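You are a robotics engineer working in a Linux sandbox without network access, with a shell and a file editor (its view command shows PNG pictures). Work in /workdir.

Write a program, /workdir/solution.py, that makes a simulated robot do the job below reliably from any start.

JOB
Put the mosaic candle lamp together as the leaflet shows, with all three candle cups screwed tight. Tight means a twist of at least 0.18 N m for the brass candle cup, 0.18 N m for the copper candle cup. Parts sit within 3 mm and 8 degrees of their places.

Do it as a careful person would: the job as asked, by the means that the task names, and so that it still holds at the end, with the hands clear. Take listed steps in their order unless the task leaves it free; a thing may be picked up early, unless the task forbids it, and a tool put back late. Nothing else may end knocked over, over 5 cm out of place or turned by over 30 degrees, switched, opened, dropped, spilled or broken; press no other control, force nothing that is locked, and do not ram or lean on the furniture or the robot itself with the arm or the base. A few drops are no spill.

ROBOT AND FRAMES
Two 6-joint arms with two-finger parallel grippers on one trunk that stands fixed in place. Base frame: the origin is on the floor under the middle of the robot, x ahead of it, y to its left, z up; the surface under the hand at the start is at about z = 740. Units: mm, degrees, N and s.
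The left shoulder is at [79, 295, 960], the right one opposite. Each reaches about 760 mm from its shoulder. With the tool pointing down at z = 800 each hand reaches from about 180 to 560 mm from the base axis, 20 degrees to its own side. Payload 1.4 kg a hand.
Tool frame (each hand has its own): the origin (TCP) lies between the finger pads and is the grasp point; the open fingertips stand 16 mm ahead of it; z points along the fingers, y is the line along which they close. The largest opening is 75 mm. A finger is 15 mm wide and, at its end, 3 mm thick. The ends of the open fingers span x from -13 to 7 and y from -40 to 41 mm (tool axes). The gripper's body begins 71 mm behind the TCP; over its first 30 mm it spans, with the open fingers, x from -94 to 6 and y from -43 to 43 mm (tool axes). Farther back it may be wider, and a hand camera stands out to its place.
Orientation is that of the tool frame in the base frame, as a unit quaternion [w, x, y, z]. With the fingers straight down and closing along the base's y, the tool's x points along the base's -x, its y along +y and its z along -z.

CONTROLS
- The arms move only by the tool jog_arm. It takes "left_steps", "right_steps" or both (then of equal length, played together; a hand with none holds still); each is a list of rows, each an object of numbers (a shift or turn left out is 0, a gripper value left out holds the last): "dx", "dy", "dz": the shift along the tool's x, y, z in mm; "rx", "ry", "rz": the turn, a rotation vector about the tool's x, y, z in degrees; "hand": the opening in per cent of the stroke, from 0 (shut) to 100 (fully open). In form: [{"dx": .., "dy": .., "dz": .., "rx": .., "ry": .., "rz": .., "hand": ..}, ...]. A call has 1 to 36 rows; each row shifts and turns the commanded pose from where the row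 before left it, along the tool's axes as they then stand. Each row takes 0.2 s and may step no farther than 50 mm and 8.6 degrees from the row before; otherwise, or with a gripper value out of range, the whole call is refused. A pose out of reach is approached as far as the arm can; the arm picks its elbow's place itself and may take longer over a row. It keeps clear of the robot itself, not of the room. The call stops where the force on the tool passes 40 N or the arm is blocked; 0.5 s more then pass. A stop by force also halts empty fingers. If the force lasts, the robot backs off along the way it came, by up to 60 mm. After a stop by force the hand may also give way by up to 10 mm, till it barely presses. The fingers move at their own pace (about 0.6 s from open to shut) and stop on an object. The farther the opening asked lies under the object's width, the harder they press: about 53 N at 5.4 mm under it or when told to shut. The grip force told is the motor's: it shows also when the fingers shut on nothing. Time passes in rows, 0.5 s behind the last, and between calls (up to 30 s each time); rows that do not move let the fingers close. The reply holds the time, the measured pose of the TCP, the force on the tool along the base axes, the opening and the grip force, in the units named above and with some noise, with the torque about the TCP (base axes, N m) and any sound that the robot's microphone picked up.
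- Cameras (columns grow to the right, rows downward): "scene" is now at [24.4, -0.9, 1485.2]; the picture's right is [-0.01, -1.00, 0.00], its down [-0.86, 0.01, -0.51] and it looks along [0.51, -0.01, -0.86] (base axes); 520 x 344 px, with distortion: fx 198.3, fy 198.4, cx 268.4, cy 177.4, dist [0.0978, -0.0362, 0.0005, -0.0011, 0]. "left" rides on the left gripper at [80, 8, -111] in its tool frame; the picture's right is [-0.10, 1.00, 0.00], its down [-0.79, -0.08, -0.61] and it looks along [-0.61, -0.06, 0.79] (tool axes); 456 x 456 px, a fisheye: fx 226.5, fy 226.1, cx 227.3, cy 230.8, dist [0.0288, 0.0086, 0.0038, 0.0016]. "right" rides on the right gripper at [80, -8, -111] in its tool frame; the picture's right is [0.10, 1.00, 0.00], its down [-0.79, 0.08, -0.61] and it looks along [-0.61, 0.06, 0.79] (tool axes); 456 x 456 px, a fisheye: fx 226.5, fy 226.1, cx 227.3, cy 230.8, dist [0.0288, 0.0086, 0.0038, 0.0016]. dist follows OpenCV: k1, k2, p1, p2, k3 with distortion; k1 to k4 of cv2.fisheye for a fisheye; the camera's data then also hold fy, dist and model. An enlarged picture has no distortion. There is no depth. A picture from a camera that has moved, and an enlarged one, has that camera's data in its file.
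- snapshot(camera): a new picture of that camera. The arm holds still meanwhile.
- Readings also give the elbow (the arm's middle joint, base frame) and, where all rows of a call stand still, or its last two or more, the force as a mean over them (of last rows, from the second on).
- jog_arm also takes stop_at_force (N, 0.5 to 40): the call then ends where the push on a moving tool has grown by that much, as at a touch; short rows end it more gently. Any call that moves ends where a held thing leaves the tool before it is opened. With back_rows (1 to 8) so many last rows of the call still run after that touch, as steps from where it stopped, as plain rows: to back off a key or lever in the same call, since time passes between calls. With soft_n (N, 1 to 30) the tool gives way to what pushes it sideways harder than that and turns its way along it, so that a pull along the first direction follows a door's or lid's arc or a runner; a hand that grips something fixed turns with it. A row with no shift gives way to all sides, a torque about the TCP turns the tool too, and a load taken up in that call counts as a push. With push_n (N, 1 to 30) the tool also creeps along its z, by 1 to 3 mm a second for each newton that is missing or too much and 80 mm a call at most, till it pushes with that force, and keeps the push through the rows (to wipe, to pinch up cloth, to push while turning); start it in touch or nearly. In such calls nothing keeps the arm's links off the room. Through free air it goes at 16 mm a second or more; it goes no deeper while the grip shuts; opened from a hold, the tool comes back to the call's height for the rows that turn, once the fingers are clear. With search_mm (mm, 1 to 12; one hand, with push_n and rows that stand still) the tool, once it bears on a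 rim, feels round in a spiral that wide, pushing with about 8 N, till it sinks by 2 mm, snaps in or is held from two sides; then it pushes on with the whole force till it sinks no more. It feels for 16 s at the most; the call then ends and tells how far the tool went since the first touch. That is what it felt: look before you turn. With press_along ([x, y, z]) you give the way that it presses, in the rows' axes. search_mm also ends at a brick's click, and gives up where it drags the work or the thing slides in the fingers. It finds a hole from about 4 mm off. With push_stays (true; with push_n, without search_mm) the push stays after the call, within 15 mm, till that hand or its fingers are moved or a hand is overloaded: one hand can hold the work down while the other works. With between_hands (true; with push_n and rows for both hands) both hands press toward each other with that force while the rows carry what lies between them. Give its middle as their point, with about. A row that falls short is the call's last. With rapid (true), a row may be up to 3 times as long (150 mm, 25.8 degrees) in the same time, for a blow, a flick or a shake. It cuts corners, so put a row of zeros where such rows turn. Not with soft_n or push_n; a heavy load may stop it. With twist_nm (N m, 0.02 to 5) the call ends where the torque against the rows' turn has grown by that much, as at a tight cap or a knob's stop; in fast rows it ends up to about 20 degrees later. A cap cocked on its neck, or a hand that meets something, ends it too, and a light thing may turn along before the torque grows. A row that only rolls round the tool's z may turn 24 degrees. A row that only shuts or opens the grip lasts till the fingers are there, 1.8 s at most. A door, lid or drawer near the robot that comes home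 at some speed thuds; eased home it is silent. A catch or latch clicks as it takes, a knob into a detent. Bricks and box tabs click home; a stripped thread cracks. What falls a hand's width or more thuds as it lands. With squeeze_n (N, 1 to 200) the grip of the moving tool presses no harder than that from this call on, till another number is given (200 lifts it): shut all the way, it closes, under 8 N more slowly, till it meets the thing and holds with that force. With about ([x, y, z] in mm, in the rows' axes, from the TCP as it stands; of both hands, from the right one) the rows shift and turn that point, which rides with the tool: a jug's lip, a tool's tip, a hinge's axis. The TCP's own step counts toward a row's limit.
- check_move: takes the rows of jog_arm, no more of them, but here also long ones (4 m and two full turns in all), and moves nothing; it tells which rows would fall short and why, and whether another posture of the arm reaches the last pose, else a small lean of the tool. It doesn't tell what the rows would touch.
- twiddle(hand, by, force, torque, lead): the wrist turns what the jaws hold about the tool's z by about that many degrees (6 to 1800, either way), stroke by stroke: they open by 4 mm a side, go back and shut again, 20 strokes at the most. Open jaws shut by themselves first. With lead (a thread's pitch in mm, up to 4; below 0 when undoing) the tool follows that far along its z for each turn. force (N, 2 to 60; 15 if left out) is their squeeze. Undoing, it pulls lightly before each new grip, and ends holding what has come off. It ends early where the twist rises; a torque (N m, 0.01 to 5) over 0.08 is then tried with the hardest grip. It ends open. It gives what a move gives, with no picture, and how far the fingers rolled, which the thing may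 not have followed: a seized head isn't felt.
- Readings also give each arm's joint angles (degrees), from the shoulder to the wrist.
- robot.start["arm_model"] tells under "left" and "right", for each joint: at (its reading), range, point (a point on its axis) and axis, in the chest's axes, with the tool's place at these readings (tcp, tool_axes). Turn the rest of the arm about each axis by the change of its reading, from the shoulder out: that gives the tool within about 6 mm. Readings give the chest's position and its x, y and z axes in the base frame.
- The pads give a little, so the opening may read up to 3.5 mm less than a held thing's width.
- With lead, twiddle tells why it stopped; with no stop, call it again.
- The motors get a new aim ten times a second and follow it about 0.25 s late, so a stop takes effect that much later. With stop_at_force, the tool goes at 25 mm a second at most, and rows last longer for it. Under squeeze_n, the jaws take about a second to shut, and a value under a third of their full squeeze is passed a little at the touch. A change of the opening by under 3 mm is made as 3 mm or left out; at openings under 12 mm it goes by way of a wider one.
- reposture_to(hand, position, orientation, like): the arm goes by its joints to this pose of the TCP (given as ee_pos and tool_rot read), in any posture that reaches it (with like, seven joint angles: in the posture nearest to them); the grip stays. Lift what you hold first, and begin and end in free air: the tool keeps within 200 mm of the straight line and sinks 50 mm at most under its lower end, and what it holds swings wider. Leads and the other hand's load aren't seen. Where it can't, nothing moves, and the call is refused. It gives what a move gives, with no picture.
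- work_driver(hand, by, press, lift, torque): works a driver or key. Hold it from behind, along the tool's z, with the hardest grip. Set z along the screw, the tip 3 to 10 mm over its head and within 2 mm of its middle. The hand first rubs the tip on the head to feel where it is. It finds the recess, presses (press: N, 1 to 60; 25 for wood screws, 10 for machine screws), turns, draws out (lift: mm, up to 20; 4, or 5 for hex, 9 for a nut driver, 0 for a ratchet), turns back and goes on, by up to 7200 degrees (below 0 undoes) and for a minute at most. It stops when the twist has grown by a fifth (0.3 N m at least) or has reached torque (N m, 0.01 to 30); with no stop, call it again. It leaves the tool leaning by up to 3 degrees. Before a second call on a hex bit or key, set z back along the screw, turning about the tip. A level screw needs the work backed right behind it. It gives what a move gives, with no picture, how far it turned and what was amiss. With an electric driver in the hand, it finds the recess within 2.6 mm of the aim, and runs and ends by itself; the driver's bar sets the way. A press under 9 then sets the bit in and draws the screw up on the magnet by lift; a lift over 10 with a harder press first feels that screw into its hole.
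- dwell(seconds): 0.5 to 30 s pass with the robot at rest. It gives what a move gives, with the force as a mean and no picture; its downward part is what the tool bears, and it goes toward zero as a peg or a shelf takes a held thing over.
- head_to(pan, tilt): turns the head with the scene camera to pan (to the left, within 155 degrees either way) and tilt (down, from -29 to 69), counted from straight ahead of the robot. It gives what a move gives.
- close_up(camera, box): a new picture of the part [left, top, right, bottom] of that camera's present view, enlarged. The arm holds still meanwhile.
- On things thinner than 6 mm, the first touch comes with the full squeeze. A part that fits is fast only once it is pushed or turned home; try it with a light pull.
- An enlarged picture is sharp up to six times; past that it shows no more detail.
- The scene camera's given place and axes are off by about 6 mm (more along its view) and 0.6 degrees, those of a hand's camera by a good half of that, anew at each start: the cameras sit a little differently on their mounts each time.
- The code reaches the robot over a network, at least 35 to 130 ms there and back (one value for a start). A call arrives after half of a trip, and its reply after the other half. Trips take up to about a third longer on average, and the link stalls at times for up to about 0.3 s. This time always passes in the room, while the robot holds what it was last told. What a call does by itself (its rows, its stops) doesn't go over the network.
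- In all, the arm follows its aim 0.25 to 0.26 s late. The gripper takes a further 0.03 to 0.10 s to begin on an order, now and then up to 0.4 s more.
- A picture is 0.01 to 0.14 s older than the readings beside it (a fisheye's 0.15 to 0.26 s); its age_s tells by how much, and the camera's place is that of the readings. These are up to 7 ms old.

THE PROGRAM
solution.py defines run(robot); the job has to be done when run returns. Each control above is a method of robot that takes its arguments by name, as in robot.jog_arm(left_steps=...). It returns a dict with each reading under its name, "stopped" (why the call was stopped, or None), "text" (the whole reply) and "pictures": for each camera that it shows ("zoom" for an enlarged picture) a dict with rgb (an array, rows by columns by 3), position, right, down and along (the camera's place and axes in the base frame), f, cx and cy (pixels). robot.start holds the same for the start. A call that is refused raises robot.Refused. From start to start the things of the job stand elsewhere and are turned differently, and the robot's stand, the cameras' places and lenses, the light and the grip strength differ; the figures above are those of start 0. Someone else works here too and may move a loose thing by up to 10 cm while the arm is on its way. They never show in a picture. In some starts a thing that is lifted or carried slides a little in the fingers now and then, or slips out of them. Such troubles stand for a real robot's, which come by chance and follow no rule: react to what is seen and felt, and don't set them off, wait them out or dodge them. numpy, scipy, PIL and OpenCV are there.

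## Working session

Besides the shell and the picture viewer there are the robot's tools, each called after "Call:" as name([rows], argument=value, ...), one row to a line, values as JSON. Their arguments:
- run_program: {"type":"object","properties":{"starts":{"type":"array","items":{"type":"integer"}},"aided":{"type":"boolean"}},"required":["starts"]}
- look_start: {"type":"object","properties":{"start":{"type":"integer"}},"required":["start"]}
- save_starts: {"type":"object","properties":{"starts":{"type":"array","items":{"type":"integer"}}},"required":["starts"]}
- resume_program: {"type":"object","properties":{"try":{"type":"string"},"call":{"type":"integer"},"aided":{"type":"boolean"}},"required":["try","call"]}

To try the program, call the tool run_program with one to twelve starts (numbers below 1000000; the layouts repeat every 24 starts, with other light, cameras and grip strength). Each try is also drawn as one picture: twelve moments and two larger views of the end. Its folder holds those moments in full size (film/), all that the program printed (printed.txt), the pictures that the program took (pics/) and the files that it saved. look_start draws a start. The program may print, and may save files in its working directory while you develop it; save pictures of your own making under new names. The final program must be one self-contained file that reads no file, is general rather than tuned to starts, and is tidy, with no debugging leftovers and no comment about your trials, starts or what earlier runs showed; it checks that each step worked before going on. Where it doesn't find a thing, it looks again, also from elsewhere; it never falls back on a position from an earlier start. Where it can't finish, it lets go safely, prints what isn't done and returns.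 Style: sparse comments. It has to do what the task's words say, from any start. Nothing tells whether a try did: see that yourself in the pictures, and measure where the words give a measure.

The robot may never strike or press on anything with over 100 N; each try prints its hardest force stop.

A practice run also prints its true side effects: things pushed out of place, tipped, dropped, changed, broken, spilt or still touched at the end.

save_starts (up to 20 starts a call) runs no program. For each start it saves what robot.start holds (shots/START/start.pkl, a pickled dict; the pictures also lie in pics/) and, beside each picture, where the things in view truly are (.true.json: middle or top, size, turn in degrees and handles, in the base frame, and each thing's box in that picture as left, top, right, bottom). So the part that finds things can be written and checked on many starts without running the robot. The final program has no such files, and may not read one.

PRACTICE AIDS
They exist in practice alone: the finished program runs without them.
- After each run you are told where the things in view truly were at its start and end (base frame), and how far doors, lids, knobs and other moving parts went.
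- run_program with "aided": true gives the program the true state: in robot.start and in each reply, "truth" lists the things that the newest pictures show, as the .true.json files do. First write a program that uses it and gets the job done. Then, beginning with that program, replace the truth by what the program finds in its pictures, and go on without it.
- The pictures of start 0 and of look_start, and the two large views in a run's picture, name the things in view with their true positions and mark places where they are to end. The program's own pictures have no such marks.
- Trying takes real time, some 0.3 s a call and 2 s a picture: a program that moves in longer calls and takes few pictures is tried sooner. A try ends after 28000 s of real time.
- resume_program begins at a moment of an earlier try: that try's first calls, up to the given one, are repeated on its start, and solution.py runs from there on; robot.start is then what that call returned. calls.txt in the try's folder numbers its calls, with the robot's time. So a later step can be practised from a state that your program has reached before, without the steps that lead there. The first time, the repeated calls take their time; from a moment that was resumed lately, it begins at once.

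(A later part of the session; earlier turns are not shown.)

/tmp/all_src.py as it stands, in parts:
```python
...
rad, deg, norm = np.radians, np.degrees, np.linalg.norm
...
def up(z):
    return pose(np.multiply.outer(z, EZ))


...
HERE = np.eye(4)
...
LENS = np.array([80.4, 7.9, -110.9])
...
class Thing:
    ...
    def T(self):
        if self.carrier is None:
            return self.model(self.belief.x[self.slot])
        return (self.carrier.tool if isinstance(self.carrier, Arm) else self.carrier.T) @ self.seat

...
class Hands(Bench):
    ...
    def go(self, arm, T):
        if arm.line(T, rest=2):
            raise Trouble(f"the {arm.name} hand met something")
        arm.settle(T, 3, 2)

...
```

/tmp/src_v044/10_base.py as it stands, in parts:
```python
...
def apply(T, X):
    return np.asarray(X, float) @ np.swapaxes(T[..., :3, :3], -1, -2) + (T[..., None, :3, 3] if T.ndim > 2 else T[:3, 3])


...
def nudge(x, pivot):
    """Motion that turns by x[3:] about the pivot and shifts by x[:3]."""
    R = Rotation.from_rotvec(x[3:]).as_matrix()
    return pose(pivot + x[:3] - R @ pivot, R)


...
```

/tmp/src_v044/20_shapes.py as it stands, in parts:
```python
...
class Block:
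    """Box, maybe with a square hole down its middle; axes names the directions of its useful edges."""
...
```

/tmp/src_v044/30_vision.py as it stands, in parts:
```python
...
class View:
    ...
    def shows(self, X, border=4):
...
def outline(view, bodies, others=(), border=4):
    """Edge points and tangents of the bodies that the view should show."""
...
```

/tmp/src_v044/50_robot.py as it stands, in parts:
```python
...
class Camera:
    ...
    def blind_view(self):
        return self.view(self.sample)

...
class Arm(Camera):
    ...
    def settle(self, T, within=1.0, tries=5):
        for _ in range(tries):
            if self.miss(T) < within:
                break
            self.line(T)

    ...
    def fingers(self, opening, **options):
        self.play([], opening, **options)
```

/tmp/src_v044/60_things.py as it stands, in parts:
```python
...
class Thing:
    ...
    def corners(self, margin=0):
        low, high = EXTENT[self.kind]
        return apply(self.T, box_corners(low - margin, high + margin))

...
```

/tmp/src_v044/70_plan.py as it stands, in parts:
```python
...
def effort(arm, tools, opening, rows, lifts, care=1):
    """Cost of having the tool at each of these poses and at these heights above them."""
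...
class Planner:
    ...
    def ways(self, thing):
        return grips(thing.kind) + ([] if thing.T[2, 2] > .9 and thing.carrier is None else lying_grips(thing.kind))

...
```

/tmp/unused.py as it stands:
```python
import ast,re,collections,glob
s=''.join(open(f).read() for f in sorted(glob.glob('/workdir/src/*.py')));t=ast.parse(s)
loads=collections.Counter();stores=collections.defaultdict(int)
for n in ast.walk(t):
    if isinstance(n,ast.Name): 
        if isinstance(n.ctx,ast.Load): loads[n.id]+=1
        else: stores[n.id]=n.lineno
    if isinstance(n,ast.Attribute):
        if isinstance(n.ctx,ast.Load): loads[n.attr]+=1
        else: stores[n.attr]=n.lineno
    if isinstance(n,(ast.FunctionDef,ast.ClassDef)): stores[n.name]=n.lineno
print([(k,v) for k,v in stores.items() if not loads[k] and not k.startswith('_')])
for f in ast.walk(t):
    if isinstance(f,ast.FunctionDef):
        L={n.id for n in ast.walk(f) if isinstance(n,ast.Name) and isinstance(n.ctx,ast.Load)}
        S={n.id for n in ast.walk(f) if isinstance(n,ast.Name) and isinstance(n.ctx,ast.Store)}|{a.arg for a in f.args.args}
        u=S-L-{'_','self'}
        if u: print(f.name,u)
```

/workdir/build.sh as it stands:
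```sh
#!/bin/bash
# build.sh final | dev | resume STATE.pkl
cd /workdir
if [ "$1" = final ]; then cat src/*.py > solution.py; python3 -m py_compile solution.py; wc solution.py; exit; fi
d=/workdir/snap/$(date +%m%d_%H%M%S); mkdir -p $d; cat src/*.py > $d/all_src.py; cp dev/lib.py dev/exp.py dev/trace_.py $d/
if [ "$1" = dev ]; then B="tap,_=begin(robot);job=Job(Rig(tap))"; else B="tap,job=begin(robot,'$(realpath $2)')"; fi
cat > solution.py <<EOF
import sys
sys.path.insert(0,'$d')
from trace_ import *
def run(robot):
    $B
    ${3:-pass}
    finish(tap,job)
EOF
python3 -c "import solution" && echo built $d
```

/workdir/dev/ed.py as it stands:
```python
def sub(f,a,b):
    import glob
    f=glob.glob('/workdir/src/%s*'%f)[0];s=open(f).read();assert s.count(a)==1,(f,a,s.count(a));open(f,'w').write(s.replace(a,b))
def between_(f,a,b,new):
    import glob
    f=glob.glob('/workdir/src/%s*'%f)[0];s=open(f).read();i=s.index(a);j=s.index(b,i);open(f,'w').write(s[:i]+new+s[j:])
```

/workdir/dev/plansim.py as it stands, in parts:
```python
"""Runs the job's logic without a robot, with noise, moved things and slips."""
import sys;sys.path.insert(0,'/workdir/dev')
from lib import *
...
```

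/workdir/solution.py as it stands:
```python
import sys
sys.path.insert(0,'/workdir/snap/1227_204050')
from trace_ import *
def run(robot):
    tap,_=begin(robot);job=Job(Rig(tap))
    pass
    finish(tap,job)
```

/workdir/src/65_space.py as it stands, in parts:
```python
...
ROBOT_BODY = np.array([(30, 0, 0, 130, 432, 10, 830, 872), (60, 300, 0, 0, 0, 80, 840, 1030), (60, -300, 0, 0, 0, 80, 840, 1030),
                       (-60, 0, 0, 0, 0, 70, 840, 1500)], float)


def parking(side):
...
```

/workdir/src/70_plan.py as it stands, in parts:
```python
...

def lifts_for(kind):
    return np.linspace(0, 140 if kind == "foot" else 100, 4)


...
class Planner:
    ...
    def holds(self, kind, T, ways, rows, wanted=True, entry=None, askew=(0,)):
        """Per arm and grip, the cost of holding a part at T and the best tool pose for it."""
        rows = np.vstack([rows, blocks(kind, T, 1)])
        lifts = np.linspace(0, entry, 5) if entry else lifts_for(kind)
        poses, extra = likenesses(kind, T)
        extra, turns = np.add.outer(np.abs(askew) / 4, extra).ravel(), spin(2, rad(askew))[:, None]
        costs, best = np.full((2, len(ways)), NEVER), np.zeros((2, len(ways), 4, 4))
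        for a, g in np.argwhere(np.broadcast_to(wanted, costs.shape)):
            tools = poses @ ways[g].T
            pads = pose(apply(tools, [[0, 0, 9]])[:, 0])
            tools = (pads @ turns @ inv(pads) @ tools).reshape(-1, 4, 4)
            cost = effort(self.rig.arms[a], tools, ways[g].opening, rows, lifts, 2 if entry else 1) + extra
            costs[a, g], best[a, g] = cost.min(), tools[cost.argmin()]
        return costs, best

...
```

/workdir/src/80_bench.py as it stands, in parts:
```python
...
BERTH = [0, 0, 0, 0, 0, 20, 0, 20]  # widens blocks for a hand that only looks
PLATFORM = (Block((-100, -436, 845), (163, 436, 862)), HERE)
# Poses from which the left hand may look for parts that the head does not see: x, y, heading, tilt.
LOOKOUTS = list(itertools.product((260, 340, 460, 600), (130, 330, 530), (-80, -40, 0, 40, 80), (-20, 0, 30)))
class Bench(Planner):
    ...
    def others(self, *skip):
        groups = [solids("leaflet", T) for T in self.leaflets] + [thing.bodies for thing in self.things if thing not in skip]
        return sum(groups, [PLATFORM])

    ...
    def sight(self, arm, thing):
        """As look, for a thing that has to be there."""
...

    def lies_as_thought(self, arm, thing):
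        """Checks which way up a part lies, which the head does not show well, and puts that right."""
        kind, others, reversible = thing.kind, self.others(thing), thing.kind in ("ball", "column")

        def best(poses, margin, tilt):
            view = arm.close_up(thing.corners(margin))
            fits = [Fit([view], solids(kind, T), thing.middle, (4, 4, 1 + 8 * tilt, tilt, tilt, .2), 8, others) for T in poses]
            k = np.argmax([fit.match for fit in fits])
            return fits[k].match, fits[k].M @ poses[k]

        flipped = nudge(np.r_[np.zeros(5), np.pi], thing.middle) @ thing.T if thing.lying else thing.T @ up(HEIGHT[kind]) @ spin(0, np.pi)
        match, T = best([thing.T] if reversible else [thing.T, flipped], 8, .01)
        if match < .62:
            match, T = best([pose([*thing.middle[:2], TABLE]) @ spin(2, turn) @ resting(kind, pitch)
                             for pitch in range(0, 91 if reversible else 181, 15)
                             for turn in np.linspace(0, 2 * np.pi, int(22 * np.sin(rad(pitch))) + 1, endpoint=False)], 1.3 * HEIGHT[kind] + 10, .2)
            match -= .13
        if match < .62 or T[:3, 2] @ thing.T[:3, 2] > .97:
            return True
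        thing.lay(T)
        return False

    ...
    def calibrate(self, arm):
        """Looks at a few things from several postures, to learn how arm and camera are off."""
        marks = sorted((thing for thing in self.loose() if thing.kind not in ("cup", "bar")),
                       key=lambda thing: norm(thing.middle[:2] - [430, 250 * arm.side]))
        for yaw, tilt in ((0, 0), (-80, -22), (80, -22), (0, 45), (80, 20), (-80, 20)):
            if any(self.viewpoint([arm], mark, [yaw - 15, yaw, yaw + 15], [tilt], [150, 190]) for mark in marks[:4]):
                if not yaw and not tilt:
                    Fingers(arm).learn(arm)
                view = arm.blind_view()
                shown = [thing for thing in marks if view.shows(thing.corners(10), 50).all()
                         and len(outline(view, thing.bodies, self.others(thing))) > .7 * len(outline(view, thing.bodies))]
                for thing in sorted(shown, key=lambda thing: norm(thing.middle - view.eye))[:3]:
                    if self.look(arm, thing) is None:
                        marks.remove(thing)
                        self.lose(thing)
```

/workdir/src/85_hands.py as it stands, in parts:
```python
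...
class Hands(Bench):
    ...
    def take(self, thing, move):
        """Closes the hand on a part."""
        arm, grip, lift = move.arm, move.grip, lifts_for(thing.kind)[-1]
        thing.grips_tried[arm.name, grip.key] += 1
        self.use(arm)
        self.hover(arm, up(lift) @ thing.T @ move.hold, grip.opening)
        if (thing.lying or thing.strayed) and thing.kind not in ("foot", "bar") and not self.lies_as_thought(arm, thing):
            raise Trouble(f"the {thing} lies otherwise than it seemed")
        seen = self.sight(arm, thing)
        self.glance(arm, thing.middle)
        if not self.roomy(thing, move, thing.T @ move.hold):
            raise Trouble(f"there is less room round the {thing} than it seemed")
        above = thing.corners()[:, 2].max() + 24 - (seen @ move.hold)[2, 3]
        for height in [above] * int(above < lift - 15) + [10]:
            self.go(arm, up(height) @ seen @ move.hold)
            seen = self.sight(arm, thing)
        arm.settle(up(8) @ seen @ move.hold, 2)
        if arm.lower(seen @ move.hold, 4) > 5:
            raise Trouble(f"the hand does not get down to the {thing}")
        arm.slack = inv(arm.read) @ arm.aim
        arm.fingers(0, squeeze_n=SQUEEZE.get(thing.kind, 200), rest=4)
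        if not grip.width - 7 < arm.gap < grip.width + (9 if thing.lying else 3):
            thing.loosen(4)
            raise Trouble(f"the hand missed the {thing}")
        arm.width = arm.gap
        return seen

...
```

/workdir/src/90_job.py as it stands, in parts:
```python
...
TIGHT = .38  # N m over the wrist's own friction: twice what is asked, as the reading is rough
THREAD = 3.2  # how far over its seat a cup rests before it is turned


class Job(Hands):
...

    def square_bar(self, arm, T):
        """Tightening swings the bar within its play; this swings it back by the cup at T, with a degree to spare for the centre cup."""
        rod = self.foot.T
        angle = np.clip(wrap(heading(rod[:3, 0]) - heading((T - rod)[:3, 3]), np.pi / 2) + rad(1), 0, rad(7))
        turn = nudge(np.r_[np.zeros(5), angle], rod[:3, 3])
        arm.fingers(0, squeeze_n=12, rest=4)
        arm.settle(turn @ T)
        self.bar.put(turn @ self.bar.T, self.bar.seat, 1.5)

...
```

```bash
cd /workdir; grep -E "TROUBLE|CRASH|GAVE|DONE|SURVEY|KEYED|PUSH" runs/045_start*/notes.txt | sed 's/runs.0.._start//;s/.notes.txt//' | grep -vE "SURVEY 1[0-9] 17" | cut -c1-130; for s in 1034 1046 1052; do grep -E "ANGLES|  square" runs/045_start$s/notes.txt | cut -c1-130 | sed -n '1,16p'; echo; done
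```

```text
1034:TROUBLE 94 the brass cup is not where it was
1034:SURVEY 106 17 missing []
1034:TROUBLE 569 the brass pan is not in its place
1034:DONE
1044:DONE
1045:SURVEY 58 17 missing []
1045:DONE
1046:TROUBLE 414 the brass pan is not where it was
1046:SURVEY 426 17 missing []
1046:TROUBLE 684 the brass cup has slipped
1046:SURVEY 695 17 missing []
1046:TROUBLE 698 the brass cup lies otherwise than it seemed
1046:DONE
1047:TROUBLE 188 the brass bell has slipped
1047:SURVEY 199 17 missing []
1047:TROUBLE 600 the brass cup lies otherwise than it seemed
1047:DONE
1048:TROUBLE 471 the brass pan is not where it was
1048:SURVEY 483 17 missing []
1048:TROUBLE 580 the brass cup lies otherwise than it seemed
1048:DONE
1049:TROUBLE 97 the brass cup lies otherwise than it seemed
1049:TROUBLE 104 the brass foot is not where it was
1049:SURVEY 115 17 missing []
1049:TROUBLE 420 the brass bar has slipped
1049:SURVEY 431 17 missing []
1049:TROUBLE 572 the brass pan has slipped
1049:SURVEY 583 17 missing []
1049:TROUBLE 1306 the blue shade sits badly in the hand
1049:DONE
1050:TROUBLE 339 the brass pan has slipped
1050:SURVEY 350 17 missing []
1050:DONE
1051:DONE
1052:DONE
1053:TROUBLE 940 the copper cup lies otherwise than it seemed
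1053:DONE
1055:SURVEY 11 13 missing ['brass cup', 'copper cup', 'white candle', 'white candle']
1055:SURVEY 56 17 missing []
1055:TROUBLE 481 the brass pan sits badly in the hand
1055:SURVEY 518 17 missing []
1055:TROUBLE 879 the brass cup is not where it was
1055:SURVEY 892 17 missing []
1055:TROUBLE 1225 the white candle is not where it was
1055:SURVEY 1237 17 missing []
1055:TROUBLE 1242 the white candle is not where it was
1055:SURVEY 1253 17 missing []
1055:TROUBLE 1262 the white candle is not where it was
1055:SURVEY 1274 17 missing []
1055:TROUBLE 1279 the white candle is not where it was
1055:SURVEY 1290 17 missing []
1055:TROUBLE 1299 the white candle is not where it was
1055:SURVEY 1311 17 missing []
1055:DONE
  square 54 () 1.497409202056225 (array([ 1.8, -1.2, -0.2]), -90.0, 0)
  square 109 () 0.49740920205622513 (array([ 1.7, -1.3, -0.2]), -90.0, 0)
  square 162 (4,) -25.125185990731346 (array([ 3. , -2. , -0.2]), -115.0, 0)
  ANGLES brass bar 440 foot believed -24.7 true -115.0 bar believed 64.9 true 65.0
  ANGLES brass column 522 foot believed -24.7 true -115.0 bar believed 64.9 true 65.0
  ANGLES brass pan 615 foot believed -24.7 true -115.0 bar believed 64.6 true 64.0
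  ANGLES brass pan 658 foot believed -24.7 true -115.0 bar believed 64.7 true 65.0
  ANGLES brass pan 697 foot believed -24.7 true -115.0 bar believed 64.7 true 65.0
  ANGLES brass cup 804 foot believed -24.7 true -115.0 bar believed 64.8 true 64.0
  ANGLES screwed brass cup 860 foot believed -24.7 true -116.0 bar believed 59.4 true 60.0
  ANGLES brass cup 942 foot believed -24.7 true -116.0 bar believed 60.1 true 60.0
  ANGLES before 999 foot believed -24.7 true -116.0 bar believed 58.5 true 59.0
  ANGLES squared 1005 foot believed -24.7 true -116.0 bar believed 65.5 true 67.0
  ANGLES screwed brass cup 1007 foot believed -24.7 true -116.0 bar believed 65.5 true 67.0
  ANGLES copper cup 1117 foot believed -24.7 true -116.0 bar believed 65.5 true 67.0
  ANGLES screwed copper cup 1171 foot believed -24.7 true -116.0 bar believed 65.5 true 66.0

  square 52 () 13.110020891367379 (array([-0.5,  2.9, -0.2]), -77.0, 0)
  square 105 (4,) 25.064830561023804 (array([-0.8,  2.8, -0.2]), -61.0, 0)
  ANGLES brass bar 319 foot believed 25.3 true -61.0 bar believed 115.5 true -64.0
  ANGLES brass column 368 foot believed 25.3 true -61.0 bar believed 115.5 true -64.0
  ANGLES brass pan 408 foot believed 25.3 true -61.0 bar believed 115.7 true -63.0
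  ANGLES brass pan 471 foot believed 25.3 true -61.0 bar believed 116.7 true -62.0
  ANGLES brass pan 511 foot believed 25.3 true -61.0 bar believed 116.7 true -62.0
  ANGLES brass cup 619 foot believed 25.2 true -61.0 bar believed 116.3 true -64.0
  ANGLES screwed brass cup 670 foot believed 25.3 true -62.0 bar believed 112.1 true -68.0
  ANGLES brass cup 739 foot believed 25.2 true -62.0 bar believed 112.3 true -66.0
  ANGLES before 784 foot believed 25.2 true -62.0 bar believed 113.7 true -67.0
  ANGLES squared 787 foot believed 25.2 true -62.0 bar believed 116.8 true -63.0
  ANGLES screwed brass cup 789 foot believed 25.2 true -62.0 bar believed 116.8 true -63.0
  ANGLES copper cup 896 foot believed 25.2 true -62.0 bar believed 116.8 true -63.0
  ANGLES screwed copper cup 948 foot believed 25.2 true -62.0 bar believed 116.8 true -64.0
  ANGLES white candle 993 foot believed 25.1 true -62.0 bar believed 115.7 true -64.0

  square 54 () -27.09622817479196 (array([-4.8,  2.7, -0.2]), -25.0, 0)
  square 303 (4,) -25.91639798633221 (array([-2.4,  4.1, -0.2]), -25.0, 0)
  ANGLES brass bar 463 foot believed -25.4 true -25.0 bar believed 64.8 true -115.0
  ANGLES brass column 514 foot believed -25.4 true -25.0 bar believed 64.8 true -115.0
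  ANGLES brass pan 562 foot believed -25.4 true -25.0 bar believed 64.5 true -115.0
  ANGLES brass pan 603 foot believed -25.4 true -25.0 bar believed 63.4 true -116.0
  ANGLES brass pan 646 foot believed -25.4 true -25.0 bar believed 63.4 true -116.0
  ANGLES brass cup 719 foot believed -25.4 true -25.0 bar believed 64.6 true -115.0
  ANGLES screwed brass cup 777 foot believed -25.4 true -25.0 bar believed 57.9 true -121.0
  ANGLES brass cup 823 foot believed -25.4 true -25.0 bar believed 58.8 true -120.0
  ANGLES before 886 foot believed -25.4 true -26.0 bar believed 58.5 true -121.0
  ANGLES squared 891 foot believed -25.4 true -26.0 bar believed 65.5 true -114.0
  ANGLES screwed brass cup 893 foot believed -25.4 true -26.0 bar believed 65.5 true -114.0
  ANGLES copper cup 1006 foot believed -25.4 true -26.0 bar believed 65.5 true -114.0
  ANGLES screwed copper cup 1066 foot believed -25.4 true -26.0 bar believed 65.5 true -114.0
  ANGLES white candle 1116 foot believed -25.4 true -26.0 bar believed 65.5 true -114.0
```

```bash
cd /workdir; python3 - <<'EOF'
import glob,re
w=lambda a:(a+45)%90-45
for f in sorted(glob.glob('runs/045_start*/notes.txt')):
    out=[]
    for l in open(f):
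        m=re.match(r'  ANGLES (before|squared|screwed copper cup) \d+ foot believed (\S+) true (\S+) bar believed (\S+) true (\S+)',l)
        if m:
            try:
                fb,ft,bb,bt=map(float,m.groups()[1:]);out.append('%s rel %+.0f (footerr %+.1f barerr %+.1f)'%(m[1][:7],w(bt-ft),w(fb-ft),w(bb-bt)))
            except Exception: out.append(m[1][:7]+' ?')
    print(f[14:18],' | '.join(out))
EOF
grep -vE "^  (lower|seat|ANGLES|LAMP)" runs/045_start1055/notes.txt | awk '/^TAKE 12[0-9][0-9] white/ {p=1} p' | head -50 | cut -c1-170
```

```text
1034 before rel -5 (footerr +1.3 barerr -0.5) | squared rel +3 (footerr +1.3 barerr -1.5) | screwed rel +2 (footerr +1.3 barerr -0.5)
1044 before rel -5 (footerr +0.2 barerr +0.4) | squared rel +1 (footerr +0.2 barerr +0.4) | screwed rel +1 (footerr +0.1 barerr +0.4)
1045 before rel -6 (footerr +0.1 barerr -0.1) | squared rel +2 (footerr +0.1 barerr -1.1) | screwed rel +1 (footerr +0.0 barerr -0.1)
1046 before rel -5 (footerr -2.8 barerr +0.7) | squared rel -1 (footerr -2.8 barerr -0.2) | screwed rel -2 (footerr -2.8 barerr +0.8)
1047 before rel -5 (footerr -0.3 barerr -1.5) | squared rel +0 (footerr -0.3 barerr -1.3) | screwed rel +0 (footerr -0.3 barerr -1.3)
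1048 before rel -5 (footerr +0.8 barerr -1.7) | squared rel +1 (footerr +0.8 barerr -0.7) | screwed rel +1 (footerr +0.7 barerr -0.7)
1049 before rel -6 (footerr +0.4 barerr -0.5) | squared rel +1 (footerr +0.4 barerr -1.0) | screwed rel +0 (footerr +0.4 barerr +0.0)
1050 before rel -5 (footerr -0.8 barerr -1.0) | squared rel +0 (footerr -0.8 barerr -0.7) | screwed rel +0 (footerr -0.8 barerr -0.7)
1051 before rel -5 (footerr +0.3 barerr -1.5) | squared rel +1 (footerr +0.3 barerr -1.9) | screwed rel +0 (footerr +0.3 barerr -0.9)
1052 before rel -5 (footerr +0.6 barerr -0.5) | squared rel +2 (footerr +0.6 barerr -0.5) | screwed rel +2 (footerr +0.6 barerr -0.5)
1053 before rel -6 (footerr +1.2 barerr -0.6) | squared rel +0 (footerr +1.2 barerr +0.4) | screwed rel +0 (footerr +1.3 barerr +0.4)
1055 before rel -5 (footerr -0.2 barerr +0.0) | squared rel +0 (footerr -0.2 barerr +0.9) | screwed rel +0 (footerr -0.3 barerr +0.9)
TAKE 1216 white candle [ 187. -214.  764.] right -20/-14 > 168/-14 [273.  35. 874.] w 18 cost 12
  fit 1218_964_<genexpr> white candle m1.00 n 139 s9 [ 0.58 -0.12  0.16  0.02  0.01  0.  ]
  fit 1222_965_<genexpr> white candle m1.00 n 58 s6 [ 0.84 -0.01  0.26  0.01  0.01  0.  ]
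  fit 1224_966_<genexpr> white candle m1.00 n 21 s6 [ 0.29 -0.35  0.12  0.    0.    0.  ]
  fit 1225_967_<genexpr> white candle m1.00 n 13 s24 [ 0.29 -0.41  0.    0.    0.   -0.  ]
TROUBLE 1225 the white candle is not where it was
SURVEY 1237 17 missing []
TIME 1807.4
CHECKPOINT 10 call 1237
TAKE 1237 white candle [ 188. -214.  764.] right -10/0 > 168/0 [273.  35. 874.] w 18 cost 14
  fit 1239_968_best white candle m0.00 n 0 s8 [0. 0. 0. 0. 0. 0.]
  fit 1239_969_best white candle m0.00 n 7 s8 [0. 0. 0. 0. 0. 0.]
  fit 1240_970_best white candle m0.00 n 0 s8 [0. 0. 0. 0. 0. 0.]
  fit 1240_971_best white candle m0.00 n 0 s8 [0. 0. 0. 0. 0. 0.]
  fit 1240_972_best white candle m0.00 n 0 s8 [0. 0. 0. 0. 0. 0.]
  fit 1240_973_best white candle m0.00 n 0 s8 [0. 0. 0. 0. 0. 0.]
  fit 1240_974_best white candle m0.00 n 0 s8 [0. 0. 0. 0. 0. 0.]
  fit 1240_975_best white candle m0.00 n 0 s8 [0. 0. 0. 0. 0. 0.]
  fit 1240_976_best white candle m0.00 n 0 s8 [0. 0. 0. 0. 0. 0.]
  fit 1240_977_best white candle m0.00 n 4 s8 [0. 0. 0. 0. 0. 0.]
  fit 1240_978_best white candle m0.00 n 2 s8 [0. 0. 0. 0. 0. 0.]
  fit 1240_979_best white candle m0.00 n 0 s8 [0. 0. 0. 0. 0. 0.]
  fit 1240_980_best white candle m0.00 n 0 s8 [0. 0. 0. 0. 0. 0.]
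  fit 1240_981_best white candle m0.00 n 0 s8 [0. 0. 0. 0. 0. 0.]
  fit 1240_982_best white candle m0.00 n 0 s8 [0. 0. 0. 0. 0. 0.]
  fit 1240_983_best white candle m0.00 n 0 s8 [0. 0. 0. 0. 0. 0.]
  fit 1240_984_best white candle m0.00 n 0 s8 [0. 0. 0. 0. 0. 0.]
  fit 1240_985_best white candle m0.00 n 0 s8 [0. 0. 0. 0. 0. 0.]
  fit 1240_986_best white candle m0.00 n 0 s8 [0. 0. 0. 0. 0. 0.]
  fit 1240_987_best white candle m0.00 n 2 s8 [0. 0. 0. 0. 0. 0.]
  fit 1240_988_best white candle m0.00 n 2 s8 [0. 0. 0. 0. 0. 0.]
  fit 1240_989_best white candle m0.00 n 3 s8 [0. 0. 0. 0. 0. 0.]
  fit 1240_990_best white candle m0.00 n 0 s8 [0. 0. 0. 0. 0. 0.]
  fit 1240_991_best white candle m0.00 n 0 s8 [0. 0. 0. 0. 0. 0.]
  fit 1240_992_best white candle m0.00 n 0 s8 [0. 0. 0. 0. 0. 0.]
  fit 1240_993_best white candle m0.00 n 0 s8 [0. 0. 0. 0. 0. 0.]
  fit 1240_994_best white candle m0.00 n 0 s8 [0. 0. 0. 0. 0. 0.]
  fit 1240_995_best white candle m0.00 n 0 s8 [0. 0. 0. 0. 0. 0.]
  fit 1240_996_best white candle m0.00 n 0 s8 [0. 0. 0. 0. 0. 0.]
  fit 1240_997_best white candle m0.00 n 0 s8 [0. 0. 0. 0. 0. 0.]
  fit 1240_998_best white candle m0.00 n 0 s8 [0. 0. 0. 0. 0. 0.]
  fit 1240_999_best white candle m0.00 n 0 s8 [0. 0. 0. 0. 0. 0.]
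  fit 1240_1000_best white candle m0.00 n 0 s8 [0. 0. 0. 0. 0. 0.]
  fit 1240_1001_best white candle m0.00 n 0 s8 [0. 0. 0. 0. 0. 0.]
  fit 1240_1002_best white candle m0.00 n 0 s8 [0. 0. 0. 0. 0. 0.]
  fit 1240_1003_best white candle m0.00 n 3 s8 [0. 0. 0. 0. 0. 0.]
  fit 1240_1004_best white candle m0.00 n 2 s8 [0. 0. 0. 0. 0. 0.]
  fit 1240_1005_best white candle m0.00 n 2 s8 [0. 0. 0. 0. 0. 0.]
  fit 1240_1006_best white candle m0.00 n 0 s8 [0. 0. 0. 0. 0. 0.]
  fit 1240_1007_best white candle m0.00 n 0 s8 [0. 0. 0. 0. 0. 0.]
```

```bash
cd /workdir; grep -vE "^  (lower|seat|ANGLES|LAMP)|_best" runs/045_start1055/notes.txt | awk '/^TAKE 1237 white/ {p=1} p' | grep -vE "^TIME|^CHECK|^SURVEY" | head -38 | cut -c1-130; echo; grep -vE "^  (lower|ANGLES|LAMP)|_best" runs/045_start1055/notes.txt | grep -B7 -A3 -E "TROUBLE (481|879)" | cut -c1-150; echo;  grep -vE "^  (ANGLES|LAMP)|_best" runs/045_start1034/notes.txt | grep -B22 -A3 -E "TROUBLE 569" | grep -v "fit " | cut -c1-190
```

```text
TAKE 1237 white candle [ 188. -214.  764.] right -10/0 > 168/0 [273.  35. 874.] w 18 cost 14
  lies True white candle lean 0 (array([ 1. ,  4.7, -3. ]), 93.0, 0)
  fit 1241_1145_<genexpr> white candle m0.00 n 0 s9 [0. 0. 0. 0. 0. 0.]
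  fit 1242_1146_<genexpr> white candle m0.00 n 0 s25 [0. 0. 0. 0. 0. 0.]
TROUBLE 1242 the white candle is not where it was
TAKE 1253 white candle [ 188. -214.  764.] right -20/-14 > 168/-14 [273.  35. 874.] w 18 cost 14
  lies True white candle lean 0 (array([ 1. ,  4.7, -3. ]), 93.0, 0)
  fit 1256_1149_<genexpr> white candle m1.00 n 143 s9 [-0.98  0.84  0.19  0.02  0.02 -0.  ]
  fit 1259_1150_<genexpr> white candle m1.00 n 53 s6 [ 0.91 -0.1   0.12  0.01  0.   -0.  ]
  fit 1261_1151_<genexpr> white candle m0.00 n 0 s6 [0. 0. 0. 0. 0. 0.]
  fit 1262_1152_<genexpr> white candle m0.00 n 0 s24 [0. 0. 0. 0. 0. 0.]
TROUBLE 1262 the white candle is not where it was
TAKE 1274 white candle [ 188. -214.  764.] right -10/0 > 168/0 [273.  35. 874.] w 18 cost 17
  lies True white candle lean 0 (array([ 1. ,  4.6, -3. ]), 93.0, 0)
  fit 1278_1330_<genexpr> white candle m0.00 n 0 s9 [0. 0. 0. 0. 0. 0.]
  fit 1279_1331_<genexpr> white candle m0.00 n 0 s25 [0. 0. 0. 0. 0. 0.]
TROUBLE 1279 the white candle is not where it was
TAKE 1290 white candle [ 188. -214.  764.] right -20/-14 > 168/-14 [273.  35. 874.] w 18 cost 17
  lies True white candle lean 0 (array([ 1. ,  4.6, -3. ]), 93.0, 0)
  fit 1293_1334_<genexpr> white candle m1.00 n 141 s9 [-0.77  0.41  0.39  0.02  0.02  0.  ]
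  fit 1296_1335_<genexpr> white candle m1.00 n 49 s6 [ 0.5   0.29  0.06  0.01  0.   -0.  ]
  fit 1298_1336_<genexpr> white candle m1.00 n 19 s6 [ 0.27 -0.49  0.12  0.    0.    0.  ]
  fit 1299_1337_<genexpr> white candle m0.00 n 11 s24 [0. 0. 0. 0. 0. 0.]
TROUBLE 1299 the white candle is not where it was
TAKE 1311 white candle [ 188. -214.  764.] right -20/-29 > -59/-29 [380.  80. 740.] w 18 cost 20
  lies True white candle lean 0 (array([ 1.1,  4.6, -3. ]), 93.0, 0)
  fit 1314_1340_<genexpr> white candle m0.92 n 165 s9 [ 0.25  0.65 -0.56  0.02 -0.01 -0.  ]
  fit 1317_1341_<genexpr> white candle m0.93 n 205 s6 [ 0.07  0.21 -0.75 -0.03 -0.02 -0.01]
  fit 1319_1342_<genexpr> white candle m0.87 n 205 s6 [ 0.35 -0.67 -0.64  0.02  0.05  0.  ]
  took gap 16.8 truth (array([ 1.8,  4.2, -2. ]), 93.0, 0)
  fit 1327_1343_<genexpr> white candle m0.89 n 116 s4 [ 0.31  0.02 -0.01  0.09 -0.02 -0.1 ]
  fit 1330_1344_<genexpr> white candle m0.95 n 115 s4 [ 0.35 -0.08  0.16  0.26 -0.14 -0.01]
  fit 1334_1345_<genexpr> white candle m0.94 n 116 s4 [-0.02 -0.02  0.05  0.   -0.05  0.  ]
  fit 1348_1346_<genexpr> white candle m0.94 n 167 s10 [ 2.01 -0.01  0.05  0.02 -0.08 -0.02]
  set white candle truth (array([-1.2,  5.7, -3. ]), 52.0, 0)
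TAKE 1348 white candle [381.  81. 764.] left -100/15 > -51/15 [273.  35. 874.] w 18 cost 10
  lies True white candle lean 0 (array([-1.2,  5.7, -3. ]), 52.0, 0)
  fit 1352_1349_<genexpr> white candle m0.97 n 154 s7 [-0.19  0.49 -1.13 -0.02  0.14 -0.01]

  took gap 56.5 truth (array([1.9, 7.2, 1. ]), -63.0, 1)
  fit 0475_159_<genexpr> brass pan m0.71 n 226 s4 [ 1.18 -1.35  0.76 -0.29 -0.12 -0.07]
  seat True gap 56.5 mid [ 0.53 -0.52 13.21] lean 0.5
  fit 0478_160_<genexpr> brass pan m0.74 n 228 s4 [-0.43  0.1  -0.56 -0.72  0.3  -0.06]
  seat True gap 56.5 mid [ 0.8  -0.98 13.63] lean 0.7
  fit 0481_161_<genexpr> brass pan m0.70 n 246 s4 [ 0.85  5.62  1.2   0.96  0.3  -0.14]
  seat True gap 56.5 mid [ 3.85 -1.96  8.41] lean 0.7
TROUBLE 481 the brass pan sits badly in the hand
  fit 0484_162_<genexpr> brass pan m0.76 n 232 s4 [-0.07 -0.77 -0.34 -0.09 -0.29 -0.  ]
  seat True gap 56.5 mid [ 3.45 -1.3   9.19] lean 0.5
TIME 665.5
--
  fit 0878_650_<genexpr> brass cup m0.19 n 316 s9 [-0.67 -0.81 -0.22 -0.02 -0.02 -9.9 ]
  fit 0878_651_<genexpr> brass cup m0.19 n 316 s9 [ 2.01 -0.79 -0.23 -0.   -0.01 14.61]
  fit 0879_652_<genexpr> brass cup m0.37 n 218 s25 [ 0.19  1.19  0.87 -0.03 -0.    1.47]
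  fit 0879_653_<genexpr> brass cup m0.24 n 216 s25 [ 1.95  2.39 -0.28 -0.   -0.01 -2.98]
  fit 0879_654_<genexpr> brass cup m0.26 n 217 s25 [ 2.24  2.81 -0.27 -0.   -0.02  6.3 ]
  fit 0879_655_<genexpr> brass cup m0.16 n 214 s25 [  3.57   5.09  -0.14  -0.    -0.01 -11.25]
  fit 0879_656_<genexpr> brass cup m0.23 n 216 s25 [ 2.54  1.74 -0.19 -0.   -0.01  9.34]
TROUBLE 879 the brass cup is not where it was
SURVEY 892 17 missing []
TIME 1235.5
CHECKPOINT 08 call 892

  inspect 566 brass pan (array([-3.2, -0.6,  7.7]), 4.3)
  inspect 569 brass pan (array([0.7, 2.6, 4.2]), 2.8)
TROUBLE 569 the brass pan is not in its place
TAKE 569 brass pan [331. 173. 859.] left 4/15 > -105/15 [330. 175. 854.] w 59.5 cost 10
```

```bash
cd /workdir; cat > /tmp/e3.py <<'EOF'
import sys; sys.path.insert(0,'/workdir/dev')
from ed import *
between_('90','    def square_bar(self, arm, T):','        arm.fingers(0, squeeze_n=12, rest=4)\n        arm.settle(turn @ T)','''    def square_bar(self, arm, T):
        """Tightening swings the bar to the end of its play; this swings it back by the cup at T."""
        turn = nudge(np.r_[np.zeros(5), rad(BAR_PLAY)], self.foot.middle)
''')
sub('90','''THREAD = 3.2  # how far over its seat a cup rests before it is turned
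''','''THREAD = 3.2  # how far over its seat a cup rests before it is turned
BAR_PLAY = 5.3  # degrees that the bar can turn either way on the square rod
''')
sub('80','''    def lies_as_thought(self''','''    def exposure(self, arm, thing):
        """The share of a thing's outline that other things do not hide from the hand's camera."""
        view = arm.blind_view()
        return len(outline(view, thing.bodies, self.others(thing))) / max(len(outline(view, thing.bodies)), 1)

    def lies_as_thought(self''')
sub('80','''                shown = [thing for thing in marks if view.shows(thing.corners(10), 50).all()
                         and len(outline(view, thing.bodies, self.others(thing))) > .7 * len(outline(view, thing.bodies))]
''','''                shown = [thing for thing in marks if view.shows(thing.corners(10), 50).all() and self.exposure(arm, thing) > .7]
''')
sub('85','''            self.go(arm, up(height) @ seen @ move.hold)
            seen = self.sight(arm, thing)
''','''            self.go(arm, up(height) @ seen @ move.hold)
            seen = self.sight(arm, thing) if self.exposure(arm, thing) > .35 else seen
''')
sub('70','''            cost = effort(self.rig.arms[a], tools, ways[g].opening, rows, lifts, 2 if entry else 1) + extra
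''','''            cost = effort(self.rig.arms[a], tools, ways[g].opening, rows, lifts, 2 if entry else 1) + extra + 8 * blinded(tools)
''')
sub('70','''def lifts_for(kind):''','''def blinded(tools):
    """Whether the robot's platform would hide the fingers' work from the hand's camera."""
    return (tools[:, 0, 3] < 235) & (tools[:, 2, 3] < PLATFORM.low[2]) & (apply(tools, [LENS])[:, 0, 0] < PLATFORM.high[0] + 5)


def lifts_for(kind):''')
sub('80','PLATFORM = (Block((-100, -436, 845), (163, 436, 862)), HERE)\n','')
sub('80','sum(groups, [PLATFORM])','sum(groups, [(PLATFORM, HERE)])')
sub('65','''                       (-60, 0, 0, 0, 0, 70, 840, 1500)], float)
''','''                       (-60, 0, 0, 0, 0, 70, 840, 1500)], float)
PLATFORM = Block((-100, -436, 845), (163, 436, 862))
''')
EOF
python3 /tmp/e3.py; grep -n "PLATFORM" src/* dev/*.py | cut -c1-120; sed -n '/def square_bar/,/def screw/p' src/90_job.py; grep CHECKPOINT runs/045_start1055/notes.txt | tail -12 | tr '\n' ' '; ./build.sh resume runs/045_start1055/state_10.pkl "[t.grips_tried.clear() for t in job.things]; del STEPS[11:]"
```

```text
src/65_space.py:21:PLATFORM = Block((-100, -436, 845), (163, 436, 862))
src/70_plan.py:136:    return (tools[:, 0, 3] < 235) & (tools[:, 2, 3] < PLATFORM.low[2]) & (apply(tools, [LENS])[:, 0, 
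src/80_bench.py:22:        return sum(groups, [(PLATFORM, HERE)])
dev/alarm.py:12:        known=c.draw([PLATFORM,*s.others()]);cv2.drawContours(im,cv2.findContours(known,cv2.RETR_LIST,cv
    def square_bar(self, arm, T):
        """Tightening swings the bar to the end of its play; this swings it back by the cup at T."""
        turn = nudge(np.r_[np.zeros(5), rad(BAR_PLAY)], self.foot.middle)
        arm.fingers(0, squeeze_n=12, rest=4)
        arm.settle(turn @ T)
        self.bar.put(turn @ self.bar.T, self.bar.seat, 1.5)

    def screw(self, cup, side, z):
CHECKPOINT 10 call 1216 CHECKPOINT 10 call 1237 CHECKPOINT 10 call 1253 CHECKPOINT 10 call 1274 CHECKPOINT 10 call 1290 CHECKPOINT 10 call 1311 CHECKPOINT 11 call 1396 CHECKPOINT 12 call 1439 CHECKPOINT 13 call 1481 CHECKPOINT 14 call 1531 CHECKPOINT 15 call 1579 CHECKPOINT 16 call 1627 built /workdir/snap/1227_214607
```

Call:
resume_program(try="045_start1055", call=1311, aided=true)

```text
start 1055: the program ran to its end; ended at 1942 s after 44 calls; force stops 0; side effects: none; picture: runs/046_start1055/film.png
truly, at the start (base frame, mm): lamp foot middle [487.0, -252.0, 826.0], turned -130.0 degrees; brass bell middle [278.0, -206.0, 753.0], turned -159.0 degrees; painted ball middle [384.0, -119.0, 762.0], turned 148.0 degrees; arm bar middle [677.0, 10.0, 752.0], turned -43.0 degrees; brass column middle [643.0, -333.0, 762.0], turned 131.0 degrees; drip pan middle [724.0, 81.0, 746.0], turned -77.0 degrees; short candle middle [436.0, -708.0, 761.0], turned 21.0 degrees; blue mosaic shade middle [498.0, -488.0, 780.0], turned -29.0 degrees; drip pan middle [603.0, -170.0, 746.0], turned -120.0 degrees; short candle middle [189.0, -209.0, 761.0], turned 93.0 degrees; blue mosaic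 shade middle [334.0, -533.0, 780.0], turned 77.0 degrees; drip pan middle [451.0, 36.0, 746.0], turned -13.0 degrees; short candle middle [354.0, -447.0, 761.0], turned -167.0 degrees; red mosaic shade middle [331.0, -374.0, 780.0], turned 76.0 degrees; brass candle cup middle [174.0, -469.0, 754.0], turned 147.0 degrees; brass candle cup middle [247.0, -287.0, 754.0], turned -88.0 degrees
truly, at the end (base frame, mm): lamp foot middle [289.0, -55.0, 826.0], turned -172.0 degrees; brass bell middle [288.0, -55.0, 785.0], turned -175.0 degrees; painted ball middle [288.0, -55.0, 820.0], turned -18.0 degrees; arm bar middle [289.0, -55.0, 854.0], turned 98.0 degrees; brass column middle [289.0, -55.0, 876.0], turned -141.0 degrees; drip pan middle [276.0, 39.0, 860.0], turned -135.0 degrees; short candle middle [436.0, -708.0, 761.0], turned 21.0 degrees; blue mosaic shade middle [498.0, -488.0, 780.0], turned -29.0 degrees; drip pan middle [302.0, -148.0, 860.0], turned -180.0 degrees; short candle middle [276.0, 39.0, 895.0], turned -79.0 degrees; blue mosaic shade middle [334.0, -533.0, 780.0], turned 77.0 degrees; drip pan middle [288.0, -55.0, 905.0], turned 30.0 degrees; short candle middle [354.0, -447.0, 761.0], turned -167.0 degrees; red mosaic shade middle [331.0, -374.0, 780.0], turned 76.0 degrees; brass candle cup middle [302.0, -149.0, 875.0], turned 22.0 degrees; brass candle cup middle [275.0, 39.0, 875.0], turned 17.0 degrees
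```

```bash
cd /workdir; grep -vE "^  (fit|lower|seat|LAMP)" runs/046_start1055/notes.txt | cut -c1-160 | head -30
```

```text
TAKE 1311 white candle [ 188. -214.  764.] right -20/-14 > 168/-14 [273.  35. 874.] w 18 cost 19
  lies True white candle lean 0 (array([ 1.1,  4.6, -3. ]), 93.0, 0)
  took gap 16.9 truth (array([ 2.8,  5.2, -2. ]), 93.0, 0)
  inspect 1354 white candle (array([ 0.1, -0.1,  1.9]), 1.3)
  ANGLES white candle 1354 foot believed -82.2 true -172.0 bar believed 97.2 true 98.0
TIME 1932.8
CHECKPOINT 11 call 1354
DONE
TIMES total 51 cpu 5 {'jog_arm': (32, 38), 'close_up': (11, 8), 'snapshot': (1, 1)}
```

```bash
cd /workdir; ./build.sh final; python3 /tmp/unused.py; grep -nE "truth|pickle|open\(|imwrite|import " solution.py; cp solution.py sol_v047.py; rm -rf /tmp/src_v047; cp -r src /tmp/src_v047; md5sum solution.py
```

```text
  2325  14990 116432 solution.py
[]
edges {'eye'}
edges {'step', 'eye'}
2:import collections
3:import contextlib
4:import functools
5:import itertools
7:import cv2
8:import numpy as np
9:from scipy.spatial import ConvexHull
10:from scipy.spatial.transform import Rotation
e1a77a81a7c3f731b549c55a5472adea  solution.py
```

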